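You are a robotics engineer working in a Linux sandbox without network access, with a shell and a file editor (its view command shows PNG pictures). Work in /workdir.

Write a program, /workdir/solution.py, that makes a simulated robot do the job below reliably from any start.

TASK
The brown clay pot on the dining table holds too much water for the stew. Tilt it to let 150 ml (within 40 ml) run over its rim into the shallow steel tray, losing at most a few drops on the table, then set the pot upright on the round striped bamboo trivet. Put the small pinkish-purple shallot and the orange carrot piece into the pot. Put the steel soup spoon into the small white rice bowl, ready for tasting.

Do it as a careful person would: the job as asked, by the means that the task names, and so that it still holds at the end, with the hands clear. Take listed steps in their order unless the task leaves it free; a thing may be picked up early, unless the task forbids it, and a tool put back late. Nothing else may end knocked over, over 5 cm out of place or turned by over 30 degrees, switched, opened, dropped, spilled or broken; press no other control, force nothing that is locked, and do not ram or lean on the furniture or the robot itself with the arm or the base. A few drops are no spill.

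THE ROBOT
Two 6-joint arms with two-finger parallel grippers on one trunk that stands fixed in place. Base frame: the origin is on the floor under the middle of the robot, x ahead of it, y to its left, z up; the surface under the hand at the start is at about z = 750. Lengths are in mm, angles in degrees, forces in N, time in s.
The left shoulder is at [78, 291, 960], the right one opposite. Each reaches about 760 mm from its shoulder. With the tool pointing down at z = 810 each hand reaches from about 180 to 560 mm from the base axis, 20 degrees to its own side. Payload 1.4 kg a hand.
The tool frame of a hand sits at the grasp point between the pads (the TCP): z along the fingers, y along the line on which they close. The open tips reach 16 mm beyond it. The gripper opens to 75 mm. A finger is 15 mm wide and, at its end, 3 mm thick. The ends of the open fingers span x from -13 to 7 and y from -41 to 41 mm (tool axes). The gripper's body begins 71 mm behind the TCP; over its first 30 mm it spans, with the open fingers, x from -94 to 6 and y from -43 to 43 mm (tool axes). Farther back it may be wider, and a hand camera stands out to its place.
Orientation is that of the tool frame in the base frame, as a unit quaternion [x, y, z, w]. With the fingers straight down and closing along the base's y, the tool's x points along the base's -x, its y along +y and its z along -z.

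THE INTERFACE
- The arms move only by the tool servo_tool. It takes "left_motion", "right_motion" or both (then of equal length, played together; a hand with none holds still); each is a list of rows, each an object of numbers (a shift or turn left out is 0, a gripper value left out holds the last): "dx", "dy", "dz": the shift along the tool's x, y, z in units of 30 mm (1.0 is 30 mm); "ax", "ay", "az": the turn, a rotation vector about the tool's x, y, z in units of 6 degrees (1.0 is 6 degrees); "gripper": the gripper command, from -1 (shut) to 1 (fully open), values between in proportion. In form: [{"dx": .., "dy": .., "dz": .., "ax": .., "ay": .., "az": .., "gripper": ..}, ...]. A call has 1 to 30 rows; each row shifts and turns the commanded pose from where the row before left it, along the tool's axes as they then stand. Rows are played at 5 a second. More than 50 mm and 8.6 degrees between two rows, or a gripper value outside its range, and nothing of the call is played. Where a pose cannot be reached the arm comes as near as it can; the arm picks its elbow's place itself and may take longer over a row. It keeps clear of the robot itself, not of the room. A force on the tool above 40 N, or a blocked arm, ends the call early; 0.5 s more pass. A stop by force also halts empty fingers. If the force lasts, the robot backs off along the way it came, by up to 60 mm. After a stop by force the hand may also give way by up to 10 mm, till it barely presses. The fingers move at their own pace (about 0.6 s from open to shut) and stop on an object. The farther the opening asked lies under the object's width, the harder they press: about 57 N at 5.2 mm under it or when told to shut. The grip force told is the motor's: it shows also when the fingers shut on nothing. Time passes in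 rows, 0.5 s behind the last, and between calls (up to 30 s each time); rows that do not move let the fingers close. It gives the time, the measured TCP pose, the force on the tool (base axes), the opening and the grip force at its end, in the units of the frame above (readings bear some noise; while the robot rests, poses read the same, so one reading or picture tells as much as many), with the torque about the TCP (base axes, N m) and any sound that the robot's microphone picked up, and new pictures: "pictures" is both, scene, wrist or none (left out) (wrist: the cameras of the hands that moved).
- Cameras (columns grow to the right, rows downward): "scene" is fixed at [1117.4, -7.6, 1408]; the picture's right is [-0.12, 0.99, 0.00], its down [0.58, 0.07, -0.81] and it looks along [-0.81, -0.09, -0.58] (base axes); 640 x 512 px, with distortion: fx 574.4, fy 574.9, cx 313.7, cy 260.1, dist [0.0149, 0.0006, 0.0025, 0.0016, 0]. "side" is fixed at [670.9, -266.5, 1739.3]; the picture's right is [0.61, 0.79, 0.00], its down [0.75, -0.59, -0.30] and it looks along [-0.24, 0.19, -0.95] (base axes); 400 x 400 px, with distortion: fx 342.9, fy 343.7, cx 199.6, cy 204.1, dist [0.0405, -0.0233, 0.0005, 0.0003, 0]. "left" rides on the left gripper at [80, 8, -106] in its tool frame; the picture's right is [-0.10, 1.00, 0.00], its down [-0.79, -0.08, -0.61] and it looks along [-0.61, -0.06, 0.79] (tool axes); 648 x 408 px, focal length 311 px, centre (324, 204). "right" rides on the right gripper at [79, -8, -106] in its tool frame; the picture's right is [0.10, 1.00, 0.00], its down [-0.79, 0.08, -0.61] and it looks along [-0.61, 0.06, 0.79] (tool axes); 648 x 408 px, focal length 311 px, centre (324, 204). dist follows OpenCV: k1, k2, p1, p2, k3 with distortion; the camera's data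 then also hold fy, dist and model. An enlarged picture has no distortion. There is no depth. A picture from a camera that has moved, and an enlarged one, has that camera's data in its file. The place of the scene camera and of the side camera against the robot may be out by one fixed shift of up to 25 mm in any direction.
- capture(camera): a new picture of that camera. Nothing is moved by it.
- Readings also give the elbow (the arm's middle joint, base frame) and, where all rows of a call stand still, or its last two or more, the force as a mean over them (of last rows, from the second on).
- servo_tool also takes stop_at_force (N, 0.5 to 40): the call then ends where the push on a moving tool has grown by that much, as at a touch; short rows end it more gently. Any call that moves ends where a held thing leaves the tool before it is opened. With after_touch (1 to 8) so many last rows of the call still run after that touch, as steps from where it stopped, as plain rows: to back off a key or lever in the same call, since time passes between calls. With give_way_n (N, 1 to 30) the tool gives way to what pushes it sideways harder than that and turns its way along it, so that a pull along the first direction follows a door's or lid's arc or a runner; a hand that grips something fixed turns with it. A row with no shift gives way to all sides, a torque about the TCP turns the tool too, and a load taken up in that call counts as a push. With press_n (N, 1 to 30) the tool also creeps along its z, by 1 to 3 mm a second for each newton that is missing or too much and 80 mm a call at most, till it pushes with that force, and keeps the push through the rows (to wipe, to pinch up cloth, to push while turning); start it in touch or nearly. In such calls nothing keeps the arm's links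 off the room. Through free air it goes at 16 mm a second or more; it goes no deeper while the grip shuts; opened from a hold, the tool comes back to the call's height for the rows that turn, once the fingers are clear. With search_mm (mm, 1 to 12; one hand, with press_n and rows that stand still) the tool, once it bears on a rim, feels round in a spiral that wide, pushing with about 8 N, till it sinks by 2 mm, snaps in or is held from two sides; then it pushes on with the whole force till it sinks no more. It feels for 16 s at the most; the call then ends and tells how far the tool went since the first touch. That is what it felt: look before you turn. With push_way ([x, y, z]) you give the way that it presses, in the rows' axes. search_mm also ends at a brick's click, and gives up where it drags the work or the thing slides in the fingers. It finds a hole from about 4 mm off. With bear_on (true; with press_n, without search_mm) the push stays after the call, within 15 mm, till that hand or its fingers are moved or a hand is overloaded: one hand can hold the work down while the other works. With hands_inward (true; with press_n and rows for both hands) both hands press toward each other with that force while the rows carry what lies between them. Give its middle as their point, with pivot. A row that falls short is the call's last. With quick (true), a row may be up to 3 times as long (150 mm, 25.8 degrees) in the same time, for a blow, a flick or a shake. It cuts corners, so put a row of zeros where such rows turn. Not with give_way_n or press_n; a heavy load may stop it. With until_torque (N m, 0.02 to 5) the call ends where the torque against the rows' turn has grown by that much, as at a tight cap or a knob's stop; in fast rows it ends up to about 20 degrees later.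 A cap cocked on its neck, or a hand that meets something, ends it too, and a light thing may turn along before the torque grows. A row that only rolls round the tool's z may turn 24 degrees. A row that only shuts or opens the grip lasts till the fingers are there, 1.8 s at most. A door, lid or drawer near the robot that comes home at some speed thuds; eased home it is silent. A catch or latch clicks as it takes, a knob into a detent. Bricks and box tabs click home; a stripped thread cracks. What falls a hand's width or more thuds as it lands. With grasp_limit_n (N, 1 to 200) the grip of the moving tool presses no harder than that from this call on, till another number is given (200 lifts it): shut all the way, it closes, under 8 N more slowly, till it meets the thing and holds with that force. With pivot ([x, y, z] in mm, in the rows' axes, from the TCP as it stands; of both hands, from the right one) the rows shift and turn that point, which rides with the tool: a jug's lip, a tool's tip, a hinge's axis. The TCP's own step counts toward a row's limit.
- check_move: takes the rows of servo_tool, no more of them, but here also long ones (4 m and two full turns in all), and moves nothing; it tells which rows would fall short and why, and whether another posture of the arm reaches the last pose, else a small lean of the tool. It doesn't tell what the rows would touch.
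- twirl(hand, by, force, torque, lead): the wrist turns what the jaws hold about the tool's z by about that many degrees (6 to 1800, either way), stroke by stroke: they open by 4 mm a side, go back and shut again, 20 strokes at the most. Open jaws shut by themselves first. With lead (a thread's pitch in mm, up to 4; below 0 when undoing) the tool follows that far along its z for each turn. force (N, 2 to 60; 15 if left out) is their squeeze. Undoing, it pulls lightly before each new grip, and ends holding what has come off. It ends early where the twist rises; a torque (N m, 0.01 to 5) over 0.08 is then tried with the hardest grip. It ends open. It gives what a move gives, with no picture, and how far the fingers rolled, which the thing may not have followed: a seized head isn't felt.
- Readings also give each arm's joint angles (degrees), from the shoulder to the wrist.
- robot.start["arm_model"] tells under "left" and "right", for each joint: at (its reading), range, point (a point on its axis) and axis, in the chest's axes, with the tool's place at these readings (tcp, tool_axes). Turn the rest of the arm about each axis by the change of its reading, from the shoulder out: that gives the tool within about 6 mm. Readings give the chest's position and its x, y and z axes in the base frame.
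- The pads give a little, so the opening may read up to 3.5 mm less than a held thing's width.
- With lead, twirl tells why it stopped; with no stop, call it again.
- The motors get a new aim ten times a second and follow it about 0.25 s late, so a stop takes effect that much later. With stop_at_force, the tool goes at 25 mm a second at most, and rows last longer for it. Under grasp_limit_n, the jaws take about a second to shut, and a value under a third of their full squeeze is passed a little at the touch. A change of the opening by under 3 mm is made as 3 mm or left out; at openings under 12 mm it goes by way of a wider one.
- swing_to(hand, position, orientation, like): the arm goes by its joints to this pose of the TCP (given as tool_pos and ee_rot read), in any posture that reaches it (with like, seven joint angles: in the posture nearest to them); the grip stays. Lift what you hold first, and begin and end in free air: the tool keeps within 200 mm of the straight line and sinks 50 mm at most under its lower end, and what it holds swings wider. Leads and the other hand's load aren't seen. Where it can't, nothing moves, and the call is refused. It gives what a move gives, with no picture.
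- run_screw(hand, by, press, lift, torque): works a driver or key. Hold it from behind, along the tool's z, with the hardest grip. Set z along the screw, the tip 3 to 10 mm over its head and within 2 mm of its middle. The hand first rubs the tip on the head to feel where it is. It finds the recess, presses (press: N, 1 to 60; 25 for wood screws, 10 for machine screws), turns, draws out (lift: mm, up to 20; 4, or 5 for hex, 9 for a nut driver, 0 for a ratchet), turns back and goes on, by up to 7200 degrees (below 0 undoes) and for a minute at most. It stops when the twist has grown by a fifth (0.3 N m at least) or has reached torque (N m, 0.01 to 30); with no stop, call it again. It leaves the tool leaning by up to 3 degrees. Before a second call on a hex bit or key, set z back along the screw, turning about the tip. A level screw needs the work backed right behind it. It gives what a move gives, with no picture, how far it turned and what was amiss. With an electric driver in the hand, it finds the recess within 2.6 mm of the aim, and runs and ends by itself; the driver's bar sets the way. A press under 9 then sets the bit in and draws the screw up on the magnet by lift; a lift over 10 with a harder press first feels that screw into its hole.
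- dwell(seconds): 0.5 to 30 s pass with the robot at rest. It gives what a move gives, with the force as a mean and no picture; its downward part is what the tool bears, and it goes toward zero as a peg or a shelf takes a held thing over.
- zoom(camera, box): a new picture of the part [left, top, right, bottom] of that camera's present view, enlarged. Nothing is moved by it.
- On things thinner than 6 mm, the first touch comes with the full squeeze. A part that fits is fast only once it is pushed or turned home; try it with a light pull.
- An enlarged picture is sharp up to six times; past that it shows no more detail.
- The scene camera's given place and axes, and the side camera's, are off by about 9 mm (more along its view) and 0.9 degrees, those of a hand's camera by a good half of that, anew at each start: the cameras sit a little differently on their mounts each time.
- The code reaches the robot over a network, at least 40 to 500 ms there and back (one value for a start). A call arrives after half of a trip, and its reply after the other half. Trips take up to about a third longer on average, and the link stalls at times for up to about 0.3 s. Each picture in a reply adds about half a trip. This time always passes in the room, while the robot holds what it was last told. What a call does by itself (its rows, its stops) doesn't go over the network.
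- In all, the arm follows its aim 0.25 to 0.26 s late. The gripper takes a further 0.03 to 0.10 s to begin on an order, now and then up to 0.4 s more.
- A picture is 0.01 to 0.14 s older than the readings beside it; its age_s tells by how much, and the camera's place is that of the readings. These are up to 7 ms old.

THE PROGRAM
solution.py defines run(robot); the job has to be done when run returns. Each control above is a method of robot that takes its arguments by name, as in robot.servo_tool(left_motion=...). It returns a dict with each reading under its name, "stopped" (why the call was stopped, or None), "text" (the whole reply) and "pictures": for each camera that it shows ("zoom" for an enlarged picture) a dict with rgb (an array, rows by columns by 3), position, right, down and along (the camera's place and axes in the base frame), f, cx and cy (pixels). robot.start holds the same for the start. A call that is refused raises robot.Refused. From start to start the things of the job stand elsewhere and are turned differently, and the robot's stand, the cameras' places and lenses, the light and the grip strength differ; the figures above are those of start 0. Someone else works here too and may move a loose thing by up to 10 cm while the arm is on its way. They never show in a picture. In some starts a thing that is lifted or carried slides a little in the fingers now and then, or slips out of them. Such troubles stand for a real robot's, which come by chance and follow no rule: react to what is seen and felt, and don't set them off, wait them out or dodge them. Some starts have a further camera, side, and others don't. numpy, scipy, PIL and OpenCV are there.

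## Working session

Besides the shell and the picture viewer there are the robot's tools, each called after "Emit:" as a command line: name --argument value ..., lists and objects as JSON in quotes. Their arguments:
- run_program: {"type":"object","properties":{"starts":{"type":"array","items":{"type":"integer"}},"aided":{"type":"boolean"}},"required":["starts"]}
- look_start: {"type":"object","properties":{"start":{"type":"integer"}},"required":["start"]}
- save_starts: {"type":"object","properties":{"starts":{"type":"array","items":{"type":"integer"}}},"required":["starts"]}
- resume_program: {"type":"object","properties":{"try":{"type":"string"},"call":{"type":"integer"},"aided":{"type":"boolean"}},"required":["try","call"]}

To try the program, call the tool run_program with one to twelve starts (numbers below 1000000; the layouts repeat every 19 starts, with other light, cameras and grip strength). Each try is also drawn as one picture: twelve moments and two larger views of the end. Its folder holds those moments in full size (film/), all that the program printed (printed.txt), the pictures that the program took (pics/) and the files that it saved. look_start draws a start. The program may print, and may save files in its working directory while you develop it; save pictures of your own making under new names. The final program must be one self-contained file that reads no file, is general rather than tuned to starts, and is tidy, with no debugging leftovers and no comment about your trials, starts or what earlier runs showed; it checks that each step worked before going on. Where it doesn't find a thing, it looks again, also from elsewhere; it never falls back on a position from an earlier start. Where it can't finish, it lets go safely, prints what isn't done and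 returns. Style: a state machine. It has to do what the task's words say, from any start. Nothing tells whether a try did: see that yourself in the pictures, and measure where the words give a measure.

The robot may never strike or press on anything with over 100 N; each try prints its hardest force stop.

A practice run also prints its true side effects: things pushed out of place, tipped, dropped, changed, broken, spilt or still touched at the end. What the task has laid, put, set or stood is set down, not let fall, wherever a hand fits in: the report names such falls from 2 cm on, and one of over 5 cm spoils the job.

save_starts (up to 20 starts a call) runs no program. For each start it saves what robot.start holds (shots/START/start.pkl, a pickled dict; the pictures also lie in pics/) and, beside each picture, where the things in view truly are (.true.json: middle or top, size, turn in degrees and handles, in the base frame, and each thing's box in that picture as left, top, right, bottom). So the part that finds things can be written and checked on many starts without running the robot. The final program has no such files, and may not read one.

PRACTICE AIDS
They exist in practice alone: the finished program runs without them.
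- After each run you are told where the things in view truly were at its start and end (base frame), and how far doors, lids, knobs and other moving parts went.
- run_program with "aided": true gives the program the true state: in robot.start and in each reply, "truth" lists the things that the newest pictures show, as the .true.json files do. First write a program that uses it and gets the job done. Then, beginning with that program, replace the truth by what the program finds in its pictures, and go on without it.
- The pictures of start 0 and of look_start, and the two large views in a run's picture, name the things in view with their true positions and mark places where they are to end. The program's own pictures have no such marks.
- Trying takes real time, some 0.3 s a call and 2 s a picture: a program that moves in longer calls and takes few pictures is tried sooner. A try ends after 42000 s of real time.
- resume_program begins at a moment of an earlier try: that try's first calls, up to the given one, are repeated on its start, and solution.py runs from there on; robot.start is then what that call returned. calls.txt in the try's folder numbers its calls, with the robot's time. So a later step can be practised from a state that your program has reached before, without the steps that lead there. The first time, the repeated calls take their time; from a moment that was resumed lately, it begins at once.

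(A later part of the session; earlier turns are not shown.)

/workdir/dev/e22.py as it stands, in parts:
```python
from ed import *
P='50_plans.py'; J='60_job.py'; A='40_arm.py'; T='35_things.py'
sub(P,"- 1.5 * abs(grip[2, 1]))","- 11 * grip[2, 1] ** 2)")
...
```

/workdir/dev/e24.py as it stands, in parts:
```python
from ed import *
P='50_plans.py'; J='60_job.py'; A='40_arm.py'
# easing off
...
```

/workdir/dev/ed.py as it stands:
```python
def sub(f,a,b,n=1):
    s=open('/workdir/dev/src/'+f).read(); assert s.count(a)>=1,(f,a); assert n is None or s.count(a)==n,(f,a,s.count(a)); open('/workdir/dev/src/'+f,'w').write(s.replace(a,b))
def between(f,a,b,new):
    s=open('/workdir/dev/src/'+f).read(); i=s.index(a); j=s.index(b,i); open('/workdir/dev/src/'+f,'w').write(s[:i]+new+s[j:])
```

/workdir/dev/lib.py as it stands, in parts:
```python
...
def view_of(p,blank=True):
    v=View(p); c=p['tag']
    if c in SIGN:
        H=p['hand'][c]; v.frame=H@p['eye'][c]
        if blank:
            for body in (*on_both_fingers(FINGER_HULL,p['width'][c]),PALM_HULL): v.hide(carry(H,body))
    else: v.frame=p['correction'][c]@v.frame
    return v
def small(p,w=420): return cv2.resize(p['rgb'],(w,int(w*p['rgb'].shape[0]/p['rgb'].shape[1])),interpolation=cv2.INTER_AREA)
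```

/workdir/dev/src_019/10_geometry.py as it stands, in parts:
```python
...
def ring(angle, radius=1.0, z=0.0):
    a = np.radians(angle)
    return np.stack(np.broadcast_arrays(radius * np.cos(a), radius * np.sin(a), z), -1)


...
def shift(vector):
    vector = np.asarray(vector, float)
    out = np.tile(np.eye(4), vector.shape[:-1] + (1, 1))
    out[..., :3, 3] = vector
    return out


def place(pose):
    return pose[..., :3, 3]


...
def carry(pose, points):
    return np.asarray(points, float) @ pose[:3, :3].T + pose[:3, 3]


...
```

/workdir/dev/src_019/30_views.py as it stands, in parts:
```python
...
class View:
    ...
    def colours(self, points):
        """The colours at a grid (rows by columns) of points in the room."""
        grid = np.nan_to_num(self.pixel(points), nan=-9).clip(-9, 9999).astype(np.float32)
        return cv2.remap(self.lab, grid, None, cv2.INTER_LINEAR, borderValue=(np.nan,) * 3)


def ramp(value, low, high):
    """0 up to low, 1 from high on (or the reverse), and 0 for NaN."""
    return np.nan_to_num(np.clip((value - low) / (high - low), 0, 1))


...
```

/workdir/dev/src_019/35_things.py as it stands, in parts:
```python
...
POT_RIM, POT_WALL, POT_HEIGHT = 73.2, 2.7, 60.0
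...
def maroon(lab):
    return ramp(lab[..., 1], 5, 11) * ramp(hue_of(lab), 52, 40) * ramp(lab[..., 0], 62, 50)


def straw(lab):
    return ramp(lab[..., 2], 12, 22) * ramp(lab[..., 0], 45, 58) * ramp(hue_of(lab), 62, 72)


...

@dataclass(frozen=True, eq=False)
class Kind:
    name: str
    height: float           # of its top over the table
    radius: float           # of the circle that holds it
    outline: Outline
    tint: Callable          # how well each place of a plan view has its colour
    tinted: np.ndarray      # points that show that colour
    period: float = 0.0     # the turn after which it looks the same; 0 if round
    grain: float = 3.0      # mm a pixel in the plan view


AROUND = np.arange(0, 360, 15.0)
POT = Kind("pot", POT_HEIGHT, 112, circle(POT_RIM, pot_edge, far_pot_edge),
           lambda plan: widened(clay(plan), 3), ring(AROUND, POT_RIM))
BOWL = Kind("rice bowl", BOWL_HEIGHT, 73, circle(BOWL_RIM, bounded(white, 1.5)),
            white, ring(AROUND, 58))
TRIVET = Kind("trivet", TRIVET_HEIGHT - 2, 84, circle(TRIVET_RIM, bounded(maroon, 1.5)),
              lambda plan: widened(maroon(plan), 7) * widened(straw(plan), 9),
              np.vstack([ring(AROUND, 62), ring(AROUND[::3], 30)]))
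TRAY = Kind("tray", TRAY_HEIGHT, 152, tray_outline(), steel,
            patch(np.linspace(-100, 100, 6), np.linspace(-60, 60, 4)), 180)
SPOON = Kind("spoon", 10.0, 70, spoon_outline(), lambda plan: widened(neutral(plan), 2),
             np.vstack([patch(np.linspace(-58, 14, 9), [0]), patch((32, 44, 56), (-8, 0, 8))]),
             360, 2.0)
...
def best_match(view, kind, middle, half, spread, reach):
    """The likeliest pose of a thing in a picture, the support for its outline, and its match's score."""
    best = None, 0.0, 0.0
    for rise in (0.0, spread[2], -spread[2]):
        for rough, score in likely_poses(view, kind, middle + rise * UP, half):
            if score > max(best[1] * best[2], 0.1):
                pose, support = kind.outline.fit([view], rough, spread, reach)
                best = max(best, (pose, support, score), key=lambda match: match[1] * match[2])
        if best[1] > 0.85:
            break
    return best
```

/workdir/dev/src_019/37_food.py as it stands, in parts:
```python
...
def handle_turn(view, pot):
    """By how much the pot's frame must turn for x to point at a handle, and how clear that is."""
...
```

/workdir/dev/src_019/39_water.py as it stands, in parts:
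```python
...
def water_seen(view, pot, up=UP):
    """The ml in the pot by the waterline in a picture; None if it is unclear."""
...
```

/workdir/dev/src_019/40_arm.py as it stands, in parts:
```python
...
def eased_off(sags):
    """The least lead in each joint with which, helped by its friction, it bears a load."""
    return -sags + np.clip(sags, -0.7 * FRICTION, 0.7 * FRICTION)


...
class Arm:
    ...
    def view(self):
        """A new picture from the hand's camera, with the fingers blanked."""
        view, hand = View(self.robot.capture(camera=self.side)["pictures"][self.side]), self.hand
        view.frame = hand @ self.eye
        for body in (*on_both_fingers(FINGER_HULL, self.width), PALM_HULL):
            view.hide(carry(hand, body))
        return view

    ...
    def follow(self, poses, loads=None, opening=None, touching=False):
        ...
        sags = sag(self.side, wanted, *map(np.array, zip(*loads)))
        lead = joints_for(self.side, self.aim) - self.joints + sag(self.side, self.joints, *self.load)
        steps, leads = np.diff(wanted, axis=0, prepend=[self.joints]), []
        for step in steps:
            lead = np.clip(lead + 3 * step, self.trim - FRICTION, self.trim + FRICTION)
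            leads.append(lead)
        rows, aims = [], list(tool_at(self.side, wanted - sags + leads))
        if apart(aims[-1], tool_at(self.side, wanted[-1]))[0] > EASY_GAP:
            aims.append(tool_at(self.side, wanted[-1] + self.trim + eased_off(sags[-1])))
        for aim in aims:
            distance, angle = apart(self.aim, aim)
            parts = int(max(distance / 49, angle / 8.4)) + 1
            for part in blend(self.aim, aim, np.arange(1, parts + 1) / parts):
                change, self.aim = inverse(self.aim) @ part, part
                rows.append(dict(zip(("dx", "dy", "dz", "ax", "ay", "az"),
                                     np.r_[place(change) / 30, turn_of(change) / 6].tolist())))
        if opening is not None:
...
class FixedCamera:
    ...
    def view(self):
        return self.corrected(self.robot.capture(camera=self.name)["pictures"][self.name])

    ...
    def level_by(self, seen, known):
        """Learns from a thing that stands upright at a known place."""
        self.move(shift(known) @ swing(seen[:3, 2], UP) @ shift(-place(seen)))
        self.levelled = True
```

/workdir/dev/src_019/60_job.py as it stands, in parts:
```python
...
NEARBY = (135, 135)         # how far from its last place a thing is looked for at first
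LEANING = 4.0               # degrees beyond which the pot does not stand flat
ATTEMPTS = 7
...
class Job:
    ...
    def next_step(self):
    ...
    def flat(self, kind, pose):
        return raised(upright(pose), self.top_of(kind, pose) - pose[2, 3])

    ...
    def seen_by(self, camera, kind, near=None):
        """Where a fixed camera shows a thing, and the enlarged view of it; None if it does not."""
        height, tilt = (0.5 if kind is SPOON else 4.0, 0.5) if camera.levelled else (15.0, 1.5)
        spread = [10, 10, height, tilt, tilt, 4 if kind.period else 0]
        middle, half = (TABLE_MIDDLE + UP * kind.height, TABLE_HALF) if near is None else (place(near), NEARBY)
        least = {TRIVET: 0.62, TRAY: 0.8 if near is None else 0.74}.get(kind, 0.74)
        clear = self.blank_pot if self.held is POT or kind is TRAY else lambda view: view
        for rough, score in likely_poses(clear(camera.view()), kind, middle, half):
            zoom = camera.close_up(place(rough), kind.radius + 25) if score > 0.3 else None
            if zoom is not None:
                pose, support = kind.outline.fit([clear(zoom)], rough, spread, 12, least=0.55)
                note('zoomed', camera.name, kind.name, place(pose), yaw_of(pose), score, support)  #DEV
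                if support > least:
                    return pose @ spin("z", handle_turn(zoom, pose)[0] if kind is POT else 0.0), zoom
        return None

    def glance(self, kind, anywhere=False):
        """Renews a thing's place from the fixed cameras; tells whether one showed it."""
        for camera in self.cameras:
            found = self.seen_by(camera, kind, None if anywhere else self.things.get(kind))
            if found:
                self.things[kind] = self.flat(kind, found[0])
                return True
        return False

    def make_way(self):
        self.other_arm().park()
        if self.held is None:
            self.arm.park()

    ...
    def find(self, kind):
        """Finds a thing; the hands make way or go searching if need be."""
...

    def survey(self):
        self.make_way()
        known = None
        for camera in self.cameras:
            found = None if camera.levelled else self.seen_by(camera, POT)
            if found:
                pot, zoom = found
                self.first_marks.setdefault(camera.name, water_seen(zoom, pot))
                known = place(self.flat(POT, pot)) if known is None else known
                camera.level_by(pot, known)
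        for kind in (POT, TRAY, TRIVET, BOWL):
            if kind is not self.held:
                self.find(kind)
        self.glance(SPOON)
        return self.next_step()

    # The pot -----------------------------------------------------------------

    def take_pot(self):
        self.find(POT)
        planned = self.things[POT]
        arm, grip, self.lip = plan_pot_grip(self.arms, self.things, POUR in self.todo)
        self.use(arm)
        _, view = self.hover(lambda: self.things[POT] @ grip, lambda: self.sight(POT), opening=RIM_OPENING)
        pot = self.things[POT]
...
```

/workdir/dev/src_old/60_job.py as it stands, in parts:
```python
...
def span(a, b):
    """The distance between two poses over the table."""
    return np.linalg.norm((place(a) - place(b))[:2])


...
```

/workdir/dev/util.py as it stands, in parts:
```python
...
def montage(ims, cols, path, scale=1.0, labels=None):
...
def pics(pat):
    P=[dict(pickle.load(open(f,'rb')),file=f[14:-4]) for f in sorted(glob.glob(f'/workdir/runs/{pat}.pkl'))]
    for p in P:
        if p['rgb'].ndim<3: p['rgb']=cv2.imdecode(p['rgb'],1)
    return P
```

```bash
cd /workdir/dev; cat > t60.py <<'EOF'
from lib import *
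import re
rows=[]
for d in sorted(glob.glob('/workdir/runs/01[4579]_start*')):
    try: L=open(d+'/log.txt').read().split('\n')
    except: continue
    n=0
    for l in L:
        m=re.match(r'\S+ #(\d+) zoomed (\w+) (pot|trivet) \[(.*?)\] (\S+) (\S+) (\S+)',l)
        if not m: continue
        k,cam,kind=int(m[1]),m[2],m[3]
        if k>22: continue
        P=pics(os.path.basename(d)+f'/p{k:03d}_z{cam}')
        if not P: continue
        v=view_of(P[0]); pos=np.array(m[4].split(),float); pose=shift(pos)
        pts=carry(pose,np.array([ring(np.arange(0,360,4.),r) for r in np.arange(4,66,2.)]))
        c=v.colours(pts)
        st=straw(c).mean(); mr=maroon(c).mean()
        t,cl=handle_turn(v,pose)
        rows.append((kind,cam,os.path.basename(d),k,float(m[6]),float(m[7]),st,mr,cl,pos[2]))
pickle.dump(rows,open('t60.pkl','wb'))
for kind in('pot','trivet'):
  for cam in('scene','side'):
    R=[r for r in rows if r[0]==kind and r[1]==cam]
    if not R: continue
    A=np.array([r[4:] for r in R])
    print(kind,cam,len(R)); 
    for q in (0,5,50,95,100): print('  ',q,np.percentile(A,q,axis=0))
    if kind=='pot':
        for r in sorted(R,key=lambda r:-r[6])[:4]: print('    ',r[2:4],np.array(r[4:]))
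    else:
        for r in sorted(R,key=lambda r:r[5])[:8]: print('    ',r[2:4],np.array(r[4:]))
EOF
time python3 t60.py
```

```text
pot scene 141
   0 [  0.59   0.8    0.     0.01   0.03 787.  ]
   5 [  0.68   0.86   0.     0.02   0.18 803.6 ]
   50 [  0.77   1.     0.     0.1    0.54 810.  ]
   95 [  0.83   1.     0.     0.4    0.73 821.2 ]
   100 [  0.84   1.     0.01   0.56   0.77 829.3 ]
     ('015_start427', 4) [  0.59   0.8    0.01   0.01   0.07 803.8 ]
     ('014_start427', 4) [  0.59   0.83   0.01   0.01   0.07 802.8 ]
     ('015_start427', 15) [  0.6    0.81   0.     0.01   0.03 810.7 ]
     ('015_start427', 20) [  0.59   0.81   0.     0.01   0.03 809.6 ]
pot side 48
   0 [  0.41   0.83   0.     0.     0.   768.8 ]
   5 [  0.46   0.9    0.     0.01   0.   793.54]
   50 [  0.61   1.     0.     0.11   0.54 815.  ]
   95 [  0.71   1.     0.39   0.39   0.77 848.19]
   100 [  0.74   1.     0.4    0.43   0.81 880.2 ]
     ('015_start443', 6) [  0.51   0.83   0.4    0.28   0.   843.8 ]
     ('019_start481', 6) [  0.46   0.95   0.4    0.38   0.01 880.2 ]
     ('019_start486', 6) [  0.57   0.97   0.39   0.39   0.   834.4 ]
     ('017_start467', 6) [  0.41   0.89   0.39   0.39   0.   874.3 ]
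trivet scene 46
   0 [  0.31   0.49   0.33   0.16   0.   740.9 ]
   5 [  0.42   0.57   0.37   0.24   0.   745.88]
   50 [  0.66   0.8    0.4    0.39   0.04 757.3 ]
   95 [  0.74   0.96   0.42   0.45   0.14 760.52]
   100 [  0.75   0.97   0.44   0.47   0.27 763.  ]
     ('014_start430', 10) [  0.63   0.49   0.33   0.29   0.06 755.7 ]
     ('017_start464', 16) [  0.39   0.52   0.4    0.28   0.08 753.9 ]
     ('019_start487', 12) [  0.31   0.57   0.42   0.32   0.06 755.  ]
     ('019_start486', 12) [  0.51   0.59   0.39   0.29   0.07 746.4 ]
     ('015_start449', 10) [  0.4    0.6    0.42   0.17   0.27 740.9 ]
     ('017_start472', 12) [  0.59   0.62   0.37   0.38   0.02 755.6 ]
     ('017_start472', 15) [  0.6    0.63   0.37   0.38   0.03 755.5 ]
     ('019_start493', 12) [  0.54   0.65   0.38   0.28   0.07 745.7 ]
trivet side 8
   0 [  0.36   0.7    0.38   0.36   0.   726.7 ]
   5 [  0.42   0.74   0.38   0.36   0.   733.77]
   50 [  0.6    0.95   0.39   0.4    0.01 753.  ]
   95 [  0.65   0.97   0.42   0.42   0.02 756.43]
   100 [  0.65   0.97   0.42   0.43   0.03 756.6 ]
     ('014_start430', 12) [  0.36   0.7    0.42   0.37   0.03 756.6 ]
     ('017_start464', 18) [  0.58   0.82   0.41   0.4    0.01 749.8 ]
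     ('015_start449', 12) [  0.52   0.93   0.41   0.43   0.   756.1 ]
     ('019_start486', 14) [  0.65   0.95   0.38   0.4    0.   726.7 ]
     ('019_start487', 14) [  0.62   0.95   0.38   0.4    0.   746.9 ]
     ('019_start482', 13) [  0.56   0.96   0.38   0.41   0.   754.  ]
     ('014_start429', 11) [  0.65   0.97   0.39   0.36   0.01 752.  ]
     ('015_start429', 11) [  0.65   0.97   0.39   0.36   0.02 754.3 ]
real	0m4.150s
user	0m3.412s
sys	0m0.272s
```

```bash
cd /workdir/dev; grep -H "gap [6-9][0-9] " ../runs/019_*/log.txt | cut -c9-190; echo; cat > t61.py <<'EOF'
from lib import *
import re
for d in sorted(glob.glob('/workdir/runs/01[4579]_start*')):
    try: L=open(d+'/log.txt').read().split('\n')
    except: continue
    S={}
    for l in L:
        if 'STATE take_pot' in l: break
        m=re.match(r'\S+ #(\d+) zoomed (\w+) pot \[(.*?)\] (\S+) (\S+) (\S+)',l)
        if m and float(m[6])>0.74: S.setdefault(m[2],np.array(m[3].split(),float))
    has=bool(glob.glob(d+'/p*side.pkl'))
    print(os.path.basename(d)[4:],'side' if has else '-', list(S) if len(S)<1+has else '', (S['side']-S['scene']).round() if len(S)==2 else '',end=' | ')
EOF
python3 t61.py; echo; cat src/20_kinematics.py; grep -n "strain" -A8 src/50_plans.py | head -70
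```

```text
019_start476/log.txt:35.1 #27 moved right 12 short [-0.  -1.3 -0.3 -0.1 -0.5  0.1] miss [ 3.2  4.5 13.1] q [ 39.  52.  68.  38. 107.  38.] gap 80 1
019_start476/log.txt:38.5 #30 moved right 7 short [-0.1 -1.6  0.4  0.  -0.6  0.1] miss [ 0.7  1.4 11.4] q [ 39.  51.  67.  41. 107.  38.] gap 76 1
019_start476/log.txt:107.0 #71 moved left 11 short [ 0.1 -0.8 -0.3 -0.3 -0.2  0.2] miss [ 4.3 -3.1  7.9] q [ 21.  42.  86.  39. 101.  41.] gap 62 0
019_start479/log.txt:35.0 #27 moved right 12 short [ 0.2 -1.1 -1.1  1.3 -0.2  0.3] miss [ 1.9  3.3 14.8] q [25. 58. 57. 44. 94. 12.] gap 68 1
019_start479/log.txt:38.7 #30 moved right 7 short [ 0.3 -0.9 -0.6  0.7 -0.6  0.4] miss [ 0.3  5.  10.7] q [24. 54. 61. 42. 93. 12.] gap 66 1
019_start481/log.txt:31.7 #26 moved right 12 short [ 0.2 -0.2 -1.   0.7  0.7  0.1] miss [1.9 1.8 7.3] q [40. 60. 55. 36. 98. 13.] gap 62 1
019_start481/log.txt:34.8 #29 moved right 7 short [ 0.2 -1.1 -1.   0.9  1.2 -0. ] miss [ 3.7  0.8 15.2] q [40. 59. 55. 37. 98. 12.] gap 69 1
019_start482/log.txt:29.7 #26 moved right 12 short [ 0.  -1.7  0.1 -0.4  0.2 -0. ] miss [ 4.9  2.  14.5] q [ 27.  52.  70.  39. 105.  40.] gap 76 1
019_start482/log.txt:32.7 #29 moved right 7 short [-0.  -1.5 -0.1 -0.2 -0.   0.3] miss [ 4.7  2.3 13.4] q [ 27.  48.  73.  39. 104.  39.] gap 76 1
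019_start482/log.txt:37.8 #32 moved right 17 short [ 0.1  0.5 -0.3 -0.4 -0.3  0.1] miss [ 2.5  1.1 -2.1] q [-12.  38.  89.  27.  91.   9.] gap 61 0
019_start482/log.txt:56.1 #43 moved right 10 short [ 0.1 -0.5 -0.1  0.1 -0.1  0.1] miss [1.3 1.1 4.1] q [-11.  38.  89.  28.  92.   9.] gap 62 0
019_start482/log.txt:67.5 #52 moved right 29 short [ 0.3  0.5 -0.7  0.   0.2  0.2] miss [-0.5  2.8 -0.7] q [51. 60. 46. 48. 97. 21.] gap 60 1
019_start484/log.txt:44.0 #44 moved right 6 short [-0.1 -0.5 -1.   1.  -0.2  0.1] miss [1.4 0.6 9.9] q [ 29.  64.  43.  51.  66. -40.] gap 65 0
019_start484/log.txt:77.5 #66 moved right 29 short [ 0.2  0.7 -0.8 -0.3  0.5  0.4] miss [ 0.9  3.4 -1.5] q [62. 60. 48. 45. 99. 23.] gap 64 1
019_start485/log.txt:32.1 #25 moved right 12 short [ 0.1 -0.8 -1.3  1.7 -0.5 -0. ] miss [ 0.7  2.6 11.8] q [30. 48. 75. 36. 98. 23.] gap 66 1
019_start485/log.txt:35.5 #28 moved right 7 short [-0.  -0.9 -1.   1.  -0.5  0.1] miss [ 2.2  2.5 11.6] q [30. 46. 76. 36. 97. 23.] gap 66 1
019_start486/log.txt:27.7 #27 moved right 12 short [-0.1 -1.2 -0.   1.8 -0.3  0.3] miss [-3.8 -2.8  9.2] q [ 32.  50.  71.  36.  65. -63.] gap 80 1
019_start486/log.txt:30.5 #30 moved right 7 short [ 0.  -1.3 -0.3  1.4 -0.   0.1] miss [-1.2 -0.1 11.8] q [ 32.  49.  71.  35.  66. -63.] gap 86 1
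019_start487/log.txt:23.7 #29 moved right 12 short [ 0.1 -0.8 -0.2 -0.4 -0.1 -0. ] miss [3.5 3.7 7.7] q [ 38.  43.  86.  39.  62. -64.] gap 68 1
019_start487/log.txt:25.9 #32 moved right 7 short [-0.  -0.8 -0.1 -0.5 -0.1 -0. ] miss [3.6 2.7 7. ] q [ 38.  41.  85.  42.  62. -64.] gap 65 1
019_start487/log.txt:30.6 #35 moved right 19 short [-0.1  0.4 -0.3 -0.7  0.4 -0.2] miss [ 4.2 -1.  -0.7] q [ 19.  28. 109.  15.  83.  -9.] gap 60 1
019_start487/log.txt:46.2 #46 moved right 10 short [ 0.1 -0.3  0.1 -0.   0.3  0.2] miss [0.4 0.5 2. ] q [ 19.  30. 107.  15.  84. -12.] gap 60 0
019_start487/log.txt:54.2 #56 moved right 25 short [ 0.2  0.9 -1.7  0.7 -0.1 -0.1] miss [-0.5  3.6 -0.2] q [ 62.  60.  50.  55.  64. -61.] gap 61 1
019_start488/log.txt:21.2 #27 moved right 12 short [ 0.1 -0.7 -0.3  0.3 -0.   0.2] miss [1.3 1.7 7.6] q [27. 58. 56. 47. 95. 20.] gap 63 1
019_start488/log.txt:23.4 #30 moved right 7 short [-0.1 -1.4 -0.2  0.1 -0.6  0. ] miss [ 3.1  2.5 13.7] q [26. 56. 59. 46. 94. 20.] gap 70 1
019_start491/log.txt:27.1 #25 moved right 12 short [-0.1 -1.3 -0.3  1.2  0.1 -0. ] miss [ 1.2 -1.1 10.9] q [ 37.  40.  92.  22. 112.  53.] gap 83 1
019_start491/log.txt:29.9 #28 moved right 7 short [-0.1 -1.2 -0.3  1.   0.4  0. ] miss [ 0.9 -1.2  9.6] q [ 37.  38.  92.  23. 112.  53.] gap 79 1
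019_start491/log.txt:62.7 #50 moved right 28 short [-0.   0.   0.1 -0.1  0.4  0.1] miss [ 1.2 -1.2 -0.7] q [ 57.  63.  42.  49. 105.  45.] gap 63 1
019_start492/log.txt:28.9 #29 moved right 12 short [ 0.1 -1.1 -0.   0.1 -0.2 -0.1] miss [1.2 2.3 8.1] q [ 39.  39.  90.  34.  78. -39.] gap 61 1
019_start492/log.txt:31.5 #32 moved right 6 short [ 0.  -0.8 -0.3  0.1  0.4 -0.2] miss [3.1 1.3 7.2] q [ 40.  37.  91.  35.  79. -39.] gap 68 0

start418 side  [ -8.  14. -29.] | start419 side  [ -4. -19.   7.] | start422 side  [-3. -5. 10.] | start426 side  [-17. -12. -13.] | start427 side  [-4.  2. 14.] | start428 side  [11. -3. -2.] | start429 side  [ 9. 12. -9.] | start430 side  [ 2. 13.  0.] | start431 side  [-210.  205.   46.] | start433 side  [12. 13. 15.] | start435 side  [-10.   5. -21.] | start436 side  [  0. -12.   3.] | start427 side  [-4.  2. 12.] | start429 side  [ 9. 12. -9.] | start433 side  [12. 13. 15.] | start437 side  [15. -1. -0.] | start439 side  [18. -8. 23.] | start440 side  [-16.   4.  17.] | start442 side  [-7.  2. -0.] | start443 side  [-266.  128.   32.] | start444 side  [-10.   2.  -4.] | start445 side  [-10.   2.  15.] | start449 side  [ 2.  4. 20.] | start451 side  [-4. -7. -8.] | start456 side  [-1.  2.  8.] | start457 side  [18. 17. -6.] | start458 side  [-25.  17.  -4.] | start459 side  [23. -5. 14.] | start461 side  [-10.   9.  -2.] | start462 side  [-11.   1.  13.] | start463 side  [ 5. 11. 14.] | start464 side  [ 16. -11.   9.] | start467 side  [-185.  197.   69.] | start470 side  [ 7. 14.  3.] | start471 side  [ 6. -1. 14.] | start472 side  [ 5. 11.  4.] | start476 side  [  5. -28.   7.] | start479 side  [28. -4.  5.] | start481 side  [-226.  151.   59.] | start482 side  [ 1. -2.  5.] | start484 side  [18.  6.  1.] | start485 side  [-11.   9. -53.]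 | start486 side  [-192.  227.    8.] | start487 side  [-14.  -6. -18.] | start488 side  [-211.  221.   44.] | start491 side  [  9.   6. -17.] | start492 side  [-8.  5. -0.] | start493 side  [ 4. 14. 11.] | 


# ----------------------------------------------------------------------------
# The arms' build.
# ----------------------------------------------------------------------------

SIGN = {"left": -1, "right": 1}
UPPER_ARM, FOREARM, FOREARM_BEND, WRIST_LINK = 264.0, 252.25, 13.76, 74.0
WRIST_TO_TCP = np.array([44.0, 0.0, 166.3])
JOINT_LOW = np.array([-100.0, -20.0, 24.0, -80.0, 12.0, -116.0])
JOINT_HIGH = np.array([120.0, 100.0, 150.0, 82.0, 168.0, 116.0])
STIFFNESS = np.array([80.0, 80.0, 80.0, 10.0, 10.0, 10.0]) * 1000    # N mm a radian
SHELF_FRONT, SHELF_MIDDLE, SHELF_HALF = 170.0, 830.0, 30.0           # the shelf that bears the arms
KEPT_CLEAR = np.array([[80, 0, -106, 12], [0, 0, 0, 21], [-44, 0, -75, 67], [-44, 0, -166, 82]], float)


def shoulder(side):
    return np.array([60.0, -300.0 * SIGN[side], 960.0])


def chain(side, joints):
    """The frames of the six joints and of the tool. Joints may be stacked."""
    q, s = np.moveaxis(np.asarray(joints, float), -1, 0), SIGN[side]
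    links = [shift(shoulder(side)) @ spin("z", s * q[0]),
             shift([20, 0, 0]) @ spin("y", q[1]),
             shift([0, 0, UPPER_ARM]) @ spin("y", q[2] - FOREARM_BEND),
             shift([0, 0, FOREARM]) @ spin("y", q[3] + FOREARM_BEND),
             shift([0, 0, WRIST_LINK]) @ spin("x", s * (q[4] - 90)),
             spin("z", s * q[5]),
             shift(WRIST_TO_TCP)]
    return list(itertools.accumulate(links, np.matmul))


def tool_at(side, joints):
    return chain(side, joints)[-1]


def joints_for(side, pose):
    """The joint angles for a tool pose, or for each of several."""
    s, axes = SIGN[side], pose[..., :3, :3]
    wrist = place(pose) - axes @ WRIST_TO_TCP - shoulder(side)
    azimuth = heading(wrist)
    local = spin("z", -azimuth)[..., :3, :3] @ axes
    pitch = np.arctan2(local[..., 0, 2], local[..., 2, 2]) % (2 * np.pi)
    sway = -np.arcsin(local[..., 1, 2].clip(-1, 1))
    roll = np.arctan2(local[..., 1, 0], local[..., 1, 1])
    out = np.hypot(wrist[..., 0], wrist[..., 1]) - 20 - WRIST_LINK * np.sin(pitch)
    up = wrist[..., 2] - WRIST_LINK * np.cos(pitch)
    cosine = (out ** 2 + up ** 2 - UPPER_ARM ** 2 - FOREARM ** 2) / (2 * UPPER_ARM * FOREARM)
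    bend = np.arccos(cosine.clip(-1, 1)) - np.maximum(cosine - 1, 0) * 5
    lift = np.arctan2(out, up) - np.arctan2(FOREARM * np.sin(bend), UPPER_ARM + FOREARM * np.cos(bend))
    lift, elbow = np.degrees(lift), np.degrees(bend) + FOREARM_BEND
    return np.stack([s * azimuth, lift, elbow, np.degrees(pitch) - lift - elbow,
                     90 + s * np.degrees(sway), s * np.degrees(roll)], -1)


def off_shelf(points):
    return np.hypot(np.maximum(points[..., 0] - SHELF_FRONT, 0),
                    np.maximum(np.abs(points[..., 2] - SHELF_MIDDLE) - SHELF_HALF, 0))


def leeway(side, joints):
    """How many degrees the arm is from a joint's limit, or from being held off the shelf."""
    gap = (off_shelf(spread_out(tool_at(side, joints), KEPT_CLEAR)) - KEPT_CLEAR[:, 3]).min(-1)
    return np.minimum(np.minimum(joints - JOINT_LOW, JOINT_HIGH - joints).min(-1), 2 + gap / 2)


def sag(side, joints, weight, point):
    """The degrees by which each joint gives under a weight at a point of the tool frame."""
    frames, s = chain(side, joints), SIGN[side]
    centre = place(frames[-1] @ shift(point))
    torques = [sign * (frame[..., :3, k] * np.cross(UP, centre - place(frame))).sum(-1)
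               for frame, k, sign in zip(frames, (2, 1, 1, 1, 0, 2), (s, 1, 1, 1, s, s))]
    return np.degrees(np.stack(torques, -1) * np.asarray(weight)[..., None] / STIFFNESS)


def pointing_down(yaw, lean=0.0, sway=0.0):
    """A tool attitude: the camera looks toward yaw, and the fingers lean that way."""
    return spin("z", yaw) @ spin("y", 180.0 - np.asarray(lean)) @ spin("x", sway)
81:def strain_merit(arm, pots, grip, weight):
82-    """Low where the pot's weight drags the hand so far off its command that the arm would count as blocked."""
83-    joints = arm.readings_for(pots @ grip)
84-    led = joints - sag(arm.side, joints, weight, carry(inverse(grip), -0.6 * POT_HEIGHT * UP))
85-    gap = np.linalg.norm(place(tool_at(arm.side, led)) - place(tool_at(arm.side, joints)), axis=-1)
86-    return -(np.maximum(gap - EASY_GAP, 0) / 20) ** 2
87-
88-
89-def rim_grip(hand, lean):
--
114:            + merit(clearance(pots, POT_BODY, others).min(0), 15) + strain_merit(arm, pots[:3], grip, FULL_POT).min(0)
115-            - 0.8 * along)
116-
117-
118-def standing(spot, base):
119-    return shift([spot[0], spot[1], base + POT_HEIGHT]) @ spin("z", YAWS)
120-
121-
122-def on_trivet(trivet):
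--
134:            + strain_merit(arm, pots, grip, POURED_POT))
135-
136-
137-def plan_pot_grip(arms, things, to_pour):
138-    """The arm, the rim grip in the pot's frame and the lip that suit what is still to do."""
139-    pot, others, plans = things[POT], without(things, POT), []
140-    trivet, lifted = on_trivet(things[TRIVET]), raised(pot, CARRY_HEIGHT)
141-    for arm, hand, lean in itertools.product(arms, (-1, 1), (20.0, 25.0, 30.0, 35.0)):
142-        pinch = rim_grip(hand, lean)
--
150:                    + strain_merit(arm, lifted, grip, FULL_POT if to_pour else POURED_POT))
151-            if take > FEASIBLE:
152-                stand = max(stand_merits(arm, trivet, grip, without(others, TRIVET)).max(), -1.5)
153-                wish = -0.015 * (lean - 20) - 0.005 * abs(wrap(angle - 90, 180))
154-                plans.append((take + pour + stand + wish, arm, grip, angle + 180.0))
155-    if not plans:
156-        raise Trouble("no hand can reach the pot and do the pouring")
157-    note('pot plan', max(p[0] for p in plans))  #DEV
158-    return max(plans, key=lambda plan: plan[0])[1:]
```

```bash
cd /workdir/dev; grep -H -B3 -A6 STOPPED ../runs/017_start467/log.txt | cut -c31-260; grep -H STOPPED ../runs/018*/log.txt | cut -c1-330 | head; ls ../runs | grep -v "^01[4579]" | tail -8; grep -n "   \. " ../runs/019_start486/log.txt | sed -n 5,12p | cut -c1-200
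```

```text
6.1 #25    . right [497.5   8.1 801.7] F [0.6 0.2 1.1] w 3.80 52.70 
6.1 #25 closed 3.80
6.1 #25 STATE lift_pot
9.5 #26 STOPPED stopped in row 11 (right hand): the arm was blocked; the commanded pose is now the measured one time_s: 29.5
eft_tool_pos: [232.5, 506.9, 996.0]
eft_ee_rot: [-0.421, 0.903, 0.039, 0.078]
eft_wrist_force: [0.3, -1.4, -0.8]
eft_torque: [-0.01, -0.02, -0.01]
eft_width: 74.9
eft_grip_force: 0.0

1.3 #30 room [-3.7  1.4 -4.7] 1.62 0.88
1.3 #30 align right [-1.   0.4  4.7] 0.60
1.3 #30 watch [568.3  -2.5 783.8] 1.56 {'scene': 481, 'hand': 509}
4.3 #31 STOPPED stopped in row 6 (right hand): the arm was blocked; the commanded pose is now the measured one time_s: 34.3
eft_tool_pos: [232.5, 506.9, 996.0]
eft_ee_rot: [-0.421, 0.903, 0.039, 0.078]
eft_wrist_force: [-0.4, 0.2, -0.7]
eft_torque: [-0.01, -0.01, 0.02]
eft_width: 74.9
eft_grip_force: 0.1
012_start405
012_start406
012_start413
012_start414
012_start415
013_start414
016_start8
018_start467
26:24.6 #26    . right [499.    8.5 804. ] F [-2.3 -0.8  0.3] w 2.80 52.70 
29:27.7 #27    . right [502.   11.3 822. ] F [ 6.8  2.7 -9.7] w 2.80 52.70 
36:30.5 #30    . right [503.5  11.5 828.2] F [ -7.7  -3.4 -11.5] w 2.80 52.80 
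42:36.6 #33    . right [ 526.2 -159.6  842.4] F [-6.6 -3.1 -9.6] w 2.80 53.40 
50:39.9 #37    . right [ 529.5 -170.4  844.1] F [ 4.2  2.3 -9.4] w 2.80 53.30 
55:42.6 #39    . right [ 527.8 -173.8  850.4] F [ 2.1  1.6 -8.5] w 2.80 52.80 
62:48.0 #42    . right [ 526.8 -174.2  850. ] F [-6.2 -3.  -8.6] w 2.80 53.10 
64:53.8 #44    . right [ 528.1 -155.9  840.5] F [-5.7 -2.2 -7.8] w 2.80 53.50 grep: ../runs/018*/log.txt: No such file or directory
```

```bash
cd /workdir/dev; cat > e60.py <<'EOF'
from ed import *
sub('35_things.py','''@dataclass(frozen=True, eq=False)
class Kind:''','''def striped(view, pose):
    """How surely a round top has the stripes of bamboo that tell the trivet from the pot."""
    colours = view.colours(carry(pose, np.array([ring(np.arange(0, 360, 4.0), radius) for radius in range(30, 70, 2)])))
    return ramp(straw(colours).sum() / max(np.isfinite(colours[..., 0]).sum(), 200), 0.15, 0.28)


@dataclass(frozen=True, eq=False)
class Kind:''')
sub('35_things.py','''    grain: float = 3.0      # mm a pixel in the plan view
''','''    grain: float = 3.0      # mm a pixel in the plan view
    stripes: float = 0.0    # how much stripes on its top speak for it

    def fit(self, view, pose, spread, reach, least=0.7):
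        """Refines a pose; returns it and how well the view bears out that this thing is there."""
        pose, support = self.outline.fit([view], pose, spread, reach, least)
        return pose, support + self.stripes * striped(view, pose)
''')
sub('35_things.py',"ring(AROUND, POT_RIM))\nBOWL","ring(AROUND, POT_RIM), stripes=-1.0)\nBOWL")
sub('35_things.py',"ring(AROUND[::3], 30)]))","ring(AROUND[::3], 30)]), stripes=0.22)")
sub('35_things.py',"pose, support = kind.outline.fit([view], rough, spread, reach)","pose, support = kind.fit(view, rough, spread, reach)")
sub('60_job.py',"least = {TRIVET: 0.62, TRAY: 0.8 if near is None else 0.74}.get(kind, 0.74)","least = 0.8 if kind is TRAY and near is None else 0.74")
sub('60_job.py',"kind.outline.fit([clear(zoom)], rough, spread, 12, least=0.55)","kind.fit(clear(zoom), rough, spread, 12, least=0.55)")
sub('60_job.py','''        for camera in self.cameras:
            found = self.seen_by(camera, kind, None if anywhere''','''        for camera in [camera for camera in self.cameras if camera.levelled] or self.cameras:
            found = self.seen_by(camera, kind, None if anywhere''')
between('60_job.py','    def survey(self):','    # The pot ---','''    def survey(self):
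        """Levels the fixed cameras by the pot's rim, and finds the things."""
        self.make_way()
        for camera in self.cameras:
            found = None if camera.levelled else self.seen_by(camera, POT, self.things.get(POT))
            if found:
                pot, zoom = found
                known = self.things.setdefault(POT, self.flat(POT, pot))
                if span(pot, known) < CAMERAS_AGREE:
                    self.first_marks.setdefault(camera.name, water_seen(zoom, pot))
                    camera.level_by(pot, place(known))
        for kind in (POT, TRAY, TRIVET, BOWL):
            self.find(kind)
        self.glance(SPOON)
        return self.next_step()

''')
sub('60_job.py',"LEANING = 4.0 ","CAMERAS_AGREE = 60.0        # mm by which two fixed cameras may differ on a place\nLEANING = 4.0 ")
sub('40_arm.py',"wanted[-1] + self.trim + eased_off(sags[-1])","wanted[-1] + eased_off(sags[-1])")
EOF
cat ed.py; python3 e60.py; grep -n "def survey" -B2 -A20 src/60_job.py; grep -n "outline.fit\|EDGES.fit" src/*.py | cut -c1-170; cat t41.py | head -50
```

```text
def sub(f,a,b,n=1):
    s=open('/workdir/dev/src/'+f).read(); assert s.count(a)>=1,(f,a); assert n is None or s.count(a)==n,(f,a,s.count(a)); open('/workdir/dev/src/'+f,'w').write(s.replace(a,b))
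def between(f,a,b,new):
    s=open('/workdir/dev/src/'+f).read(); i=s.index(a); j=s.index(b,i); open('/workdir/dev/src/'+f,'w').write(s[:i]+new+s[j:])
258-        return (zoom, seen) if support > 0.55 else None
259-
260:    def survey(self):
261-        """Levels the fixed cameras by the pot's rim, and finds the things."""
262-        self.make_way()
263-        for camera in self.cameras:
264-            found = None if camera.levelled else self.seen_by(camera, POT, self.things.get(POT))
265-            if found:
266-                pot, zoom = found
267-                known = self.things.setdefault(POT, self.flat(POT, pot))
268-                if span(pot, known) < CAMERAS_AGREE:
269-                    self.first_marks.setdefault(camera.name, water_seen(zoom, pot))
270-                    camera.level_by(pot, place(known))
271-        for kind in (POT, TRAY, TRIVET, BOWL):
272-            self.find(kind)
273-        self.glance(SPOON)
274-        return self.next_step()
275-
276-    # The pot -----------------------------------------------------------------
277-
278-    def take_pot(self):
279-        self.find(POT)
280-        planned = self.things[POT]
src/35_things.py:128:        pose, support = self.outline.fit([view], pose, spread, reach, least)
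src/60_job.py:242:            pose, support = kind.outline.fit([self.blank_pot(view)], known,
src/60_job.py:256:        seen, support = POT.outline.fit([zoom], pot, spread, reach)
src/60_job.py:301:        pot, support = POT.outline.fit([arm.view()], pot, [5, 5, 4, 1.5, 1.5, 0], 12)
src/60_job.py:336:        hold, support = POT.outline.fit([view], start, [6, 0.6, 6, 4, 4, 4], 14, least=0.4)
src/60_job.py:696:            note('spoon in bowl', least, max(SPOON_EDGES.fit([view], spoon, [6, 6, 4, 4, 4, 8], 14, least=0.5)[1] for spoon in spoon_in_bowl(self.things
src/60_job.py:697:            return any(SPOON_EDGES.fit([view], spoon, [6, 6, 4, 4, 4, 8], 14, least=0.5)[1] > least
from lib import *
import sys,time,types
old={}
for f in sorted(glob.glob('/workdir/dev/src_014/*.py')): exec(compile(open(f).read(),f,'exec'),old)
old['note']=note
OK={k.name:(k,old[n]) for n,k in dict(POT=POT,BOWL=BOWL,TRAY=TRAY,TRIVET=TRIVET,SPOON=SPOON).items()}
from collections import defaultdict
R=defaultdict(list)
for d in sorted(glob.glob('/workdir/runs/014_*'))[int(sys.argv[1])::2]:
    run=d.split('/')[-1]
    for p in pics(run+'/p[0-9]*'):
        if p['held']=='pot': continue
        z='_z' in p['file']
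        if not z and p['tag'] not in SIGN: continue
        v=view_of(p)
        for name,pose in p['things'].items():
            k,ko=OK[name]
            if in_view(v,k,pose)<(0.95 if z else 0.7): continue
            if not z and np.linalg.norm(place(v.frame)-place(pose))>300: continue
            spread=[10,10,4,.5,.5,4 if k.period else 0] if z else [12,12,3,.3,.3,4] if k is SPOON else [15,15,15,4,4,4 if k.period else 0]
            a,sa=k.outline.fit([v],pose,spread,16); b,sb=ko.outline.fit([v],pose,spread,16)
            if max(sa,sb)>0.55: R[name,'z'+p['tag'] if z else 'hand'].append((sa,sb,*apart(a,b),p['file']))
pickle.dump(dict(R),open(f'/tmp/r{sys.argv[1]}.pkl','wb'))
```

```bash
cd /workdir/dev; cat > t62.py <<'EOF'
from lib import *
import re
rows=[]
for d in sorted(glob.glob('/workdir/runs/01[579]_start*')):
    L=open(d+'/log.txt').read().split('\n')
    for l in L:
        m=re.match(r'\S+ #(\d+) (?:look|zoomed (\w+)) pot \[(.*?)\] (\S+) (\S+)',l)
        if not m: continue
        k=int(m[1]); P=pics(os.path.basename(d)+f'/p{k:03d}_*')
        if not P: continue
        v=view_of(P[0]); pose=shift(np.array(m[3].split(),float))
        c=v.colours(carry(pose, np.array([ring(np.arange(0, 360, 4.0), radius) for radius in range(30, 70, 2)])))
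        rows.append((straw(c).sum() / max(np.isfinite(c[..., 0]).sum(), 200),m[2] or 'hand',P[0]['file'],l[-24:]))
print(len(rows))
for r in sorted(rows,reverse=True)[:14]: print(round(r[0],3),*r[1:])
EOF
python3 t62.py
```

```text
434
0.436 scene 015_start437/p117_zscene 8 807.1] -0.00 0.71 0.70
0.436 scene 015_start437/p124_zscene 8 807. ] -0.00 0.71 0.70
0.395 side 015_start443/p006_zside 3 843.8] -0.00 0.51 0.83
0.392 side 019_start481/p006_zside .5 880.2] 0.00 0.46 0.95
0.391 side 019_start486/p006_zside 7 834.4] -0.00 0.57 0.97
0.386 side 017_start467/p006_zside .9 874.3] 0.00 0.41 0.89
0.385 side 019_start488/p006_zside   844.1] -0.00 0.44 0.83
0.069 scene 017_start464/p120_zscene 9 817.4] -0.00 0.72 1.00
0.066 scene 015_start442/p130_zscene .1 820.6] 0.00 0.70 1.00
0.064 scene 019_start487/p119_zscene 1 817.4] -0.00 0.72 1.00
0.06 scene 019_start482/p121_zscene 8 818.4] -0.00 0.70 1.00
0.056 scene 017_start459/p137_zscene 4 817.5] -0.00 0.75 1.00
0.048 scene 019_start492/p119_zscene 3 817.8] -0.00 0.70 1.00
0.047 scene 019_start493/p112_zscene 6 816.1] -0.00 0.75 1.00
```

```bash
cd /workdir/dev; grep -v -e '   \. ' -e truth -e '^left' -e '^ri' ../runs/015_start437/log.txt | awk '/#11[0-9] |#12[0-6] /' | cut -c1-150 | grep -v moved; python3 -c "
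from lib import *
P=pics('015_start437/p11[5-9]*')+pics('015_start437/p12[2-5]*')
montage([small(p,300) for p in P],5,'../view/a.png',labels=[p['file'][-11:] for p in P])"
```

```text
140.2 #111 zoomed side tray [ 429.3 -313.1  773.2] 116.62 0.68 0.83
140.2 #113 zoomed scene trivet [343.1 143.8 755.7] -0.00 0.69 0.84
140.2 #115 zoomed scene rice bowl [572.1 191.3 811.4] 0.00 0.81 0.94
140.2 #117 zoomed scene pot [407.3 146.8 807.1] -0.00 0.71 0.70
140.2 #118 zoomed scene pot [ 499.  -171.8  793.2] 0.01 0.56 0.55
140.2 #120 zoomed side pot [ 519.9 -161.4  803.6] -0.00 0.57 0.93
140.2 #122 zoomed scene spoon [364.1 -57.  756.4] -44.63 0.66 0.78
140.2 #122 STATE take_pot
140.2 #124 zoomed scene pot [407.2 146.8 807. ] -0.00 0.71 0.70
140.2 #125 zoomed scene pot [ 497.3 -173.1  790.6] 0.01 0.55 0.57
140.2 #126 zoomed scene pot [ 484.6 -180.   798.2] 0.02 0.33 0.47
```

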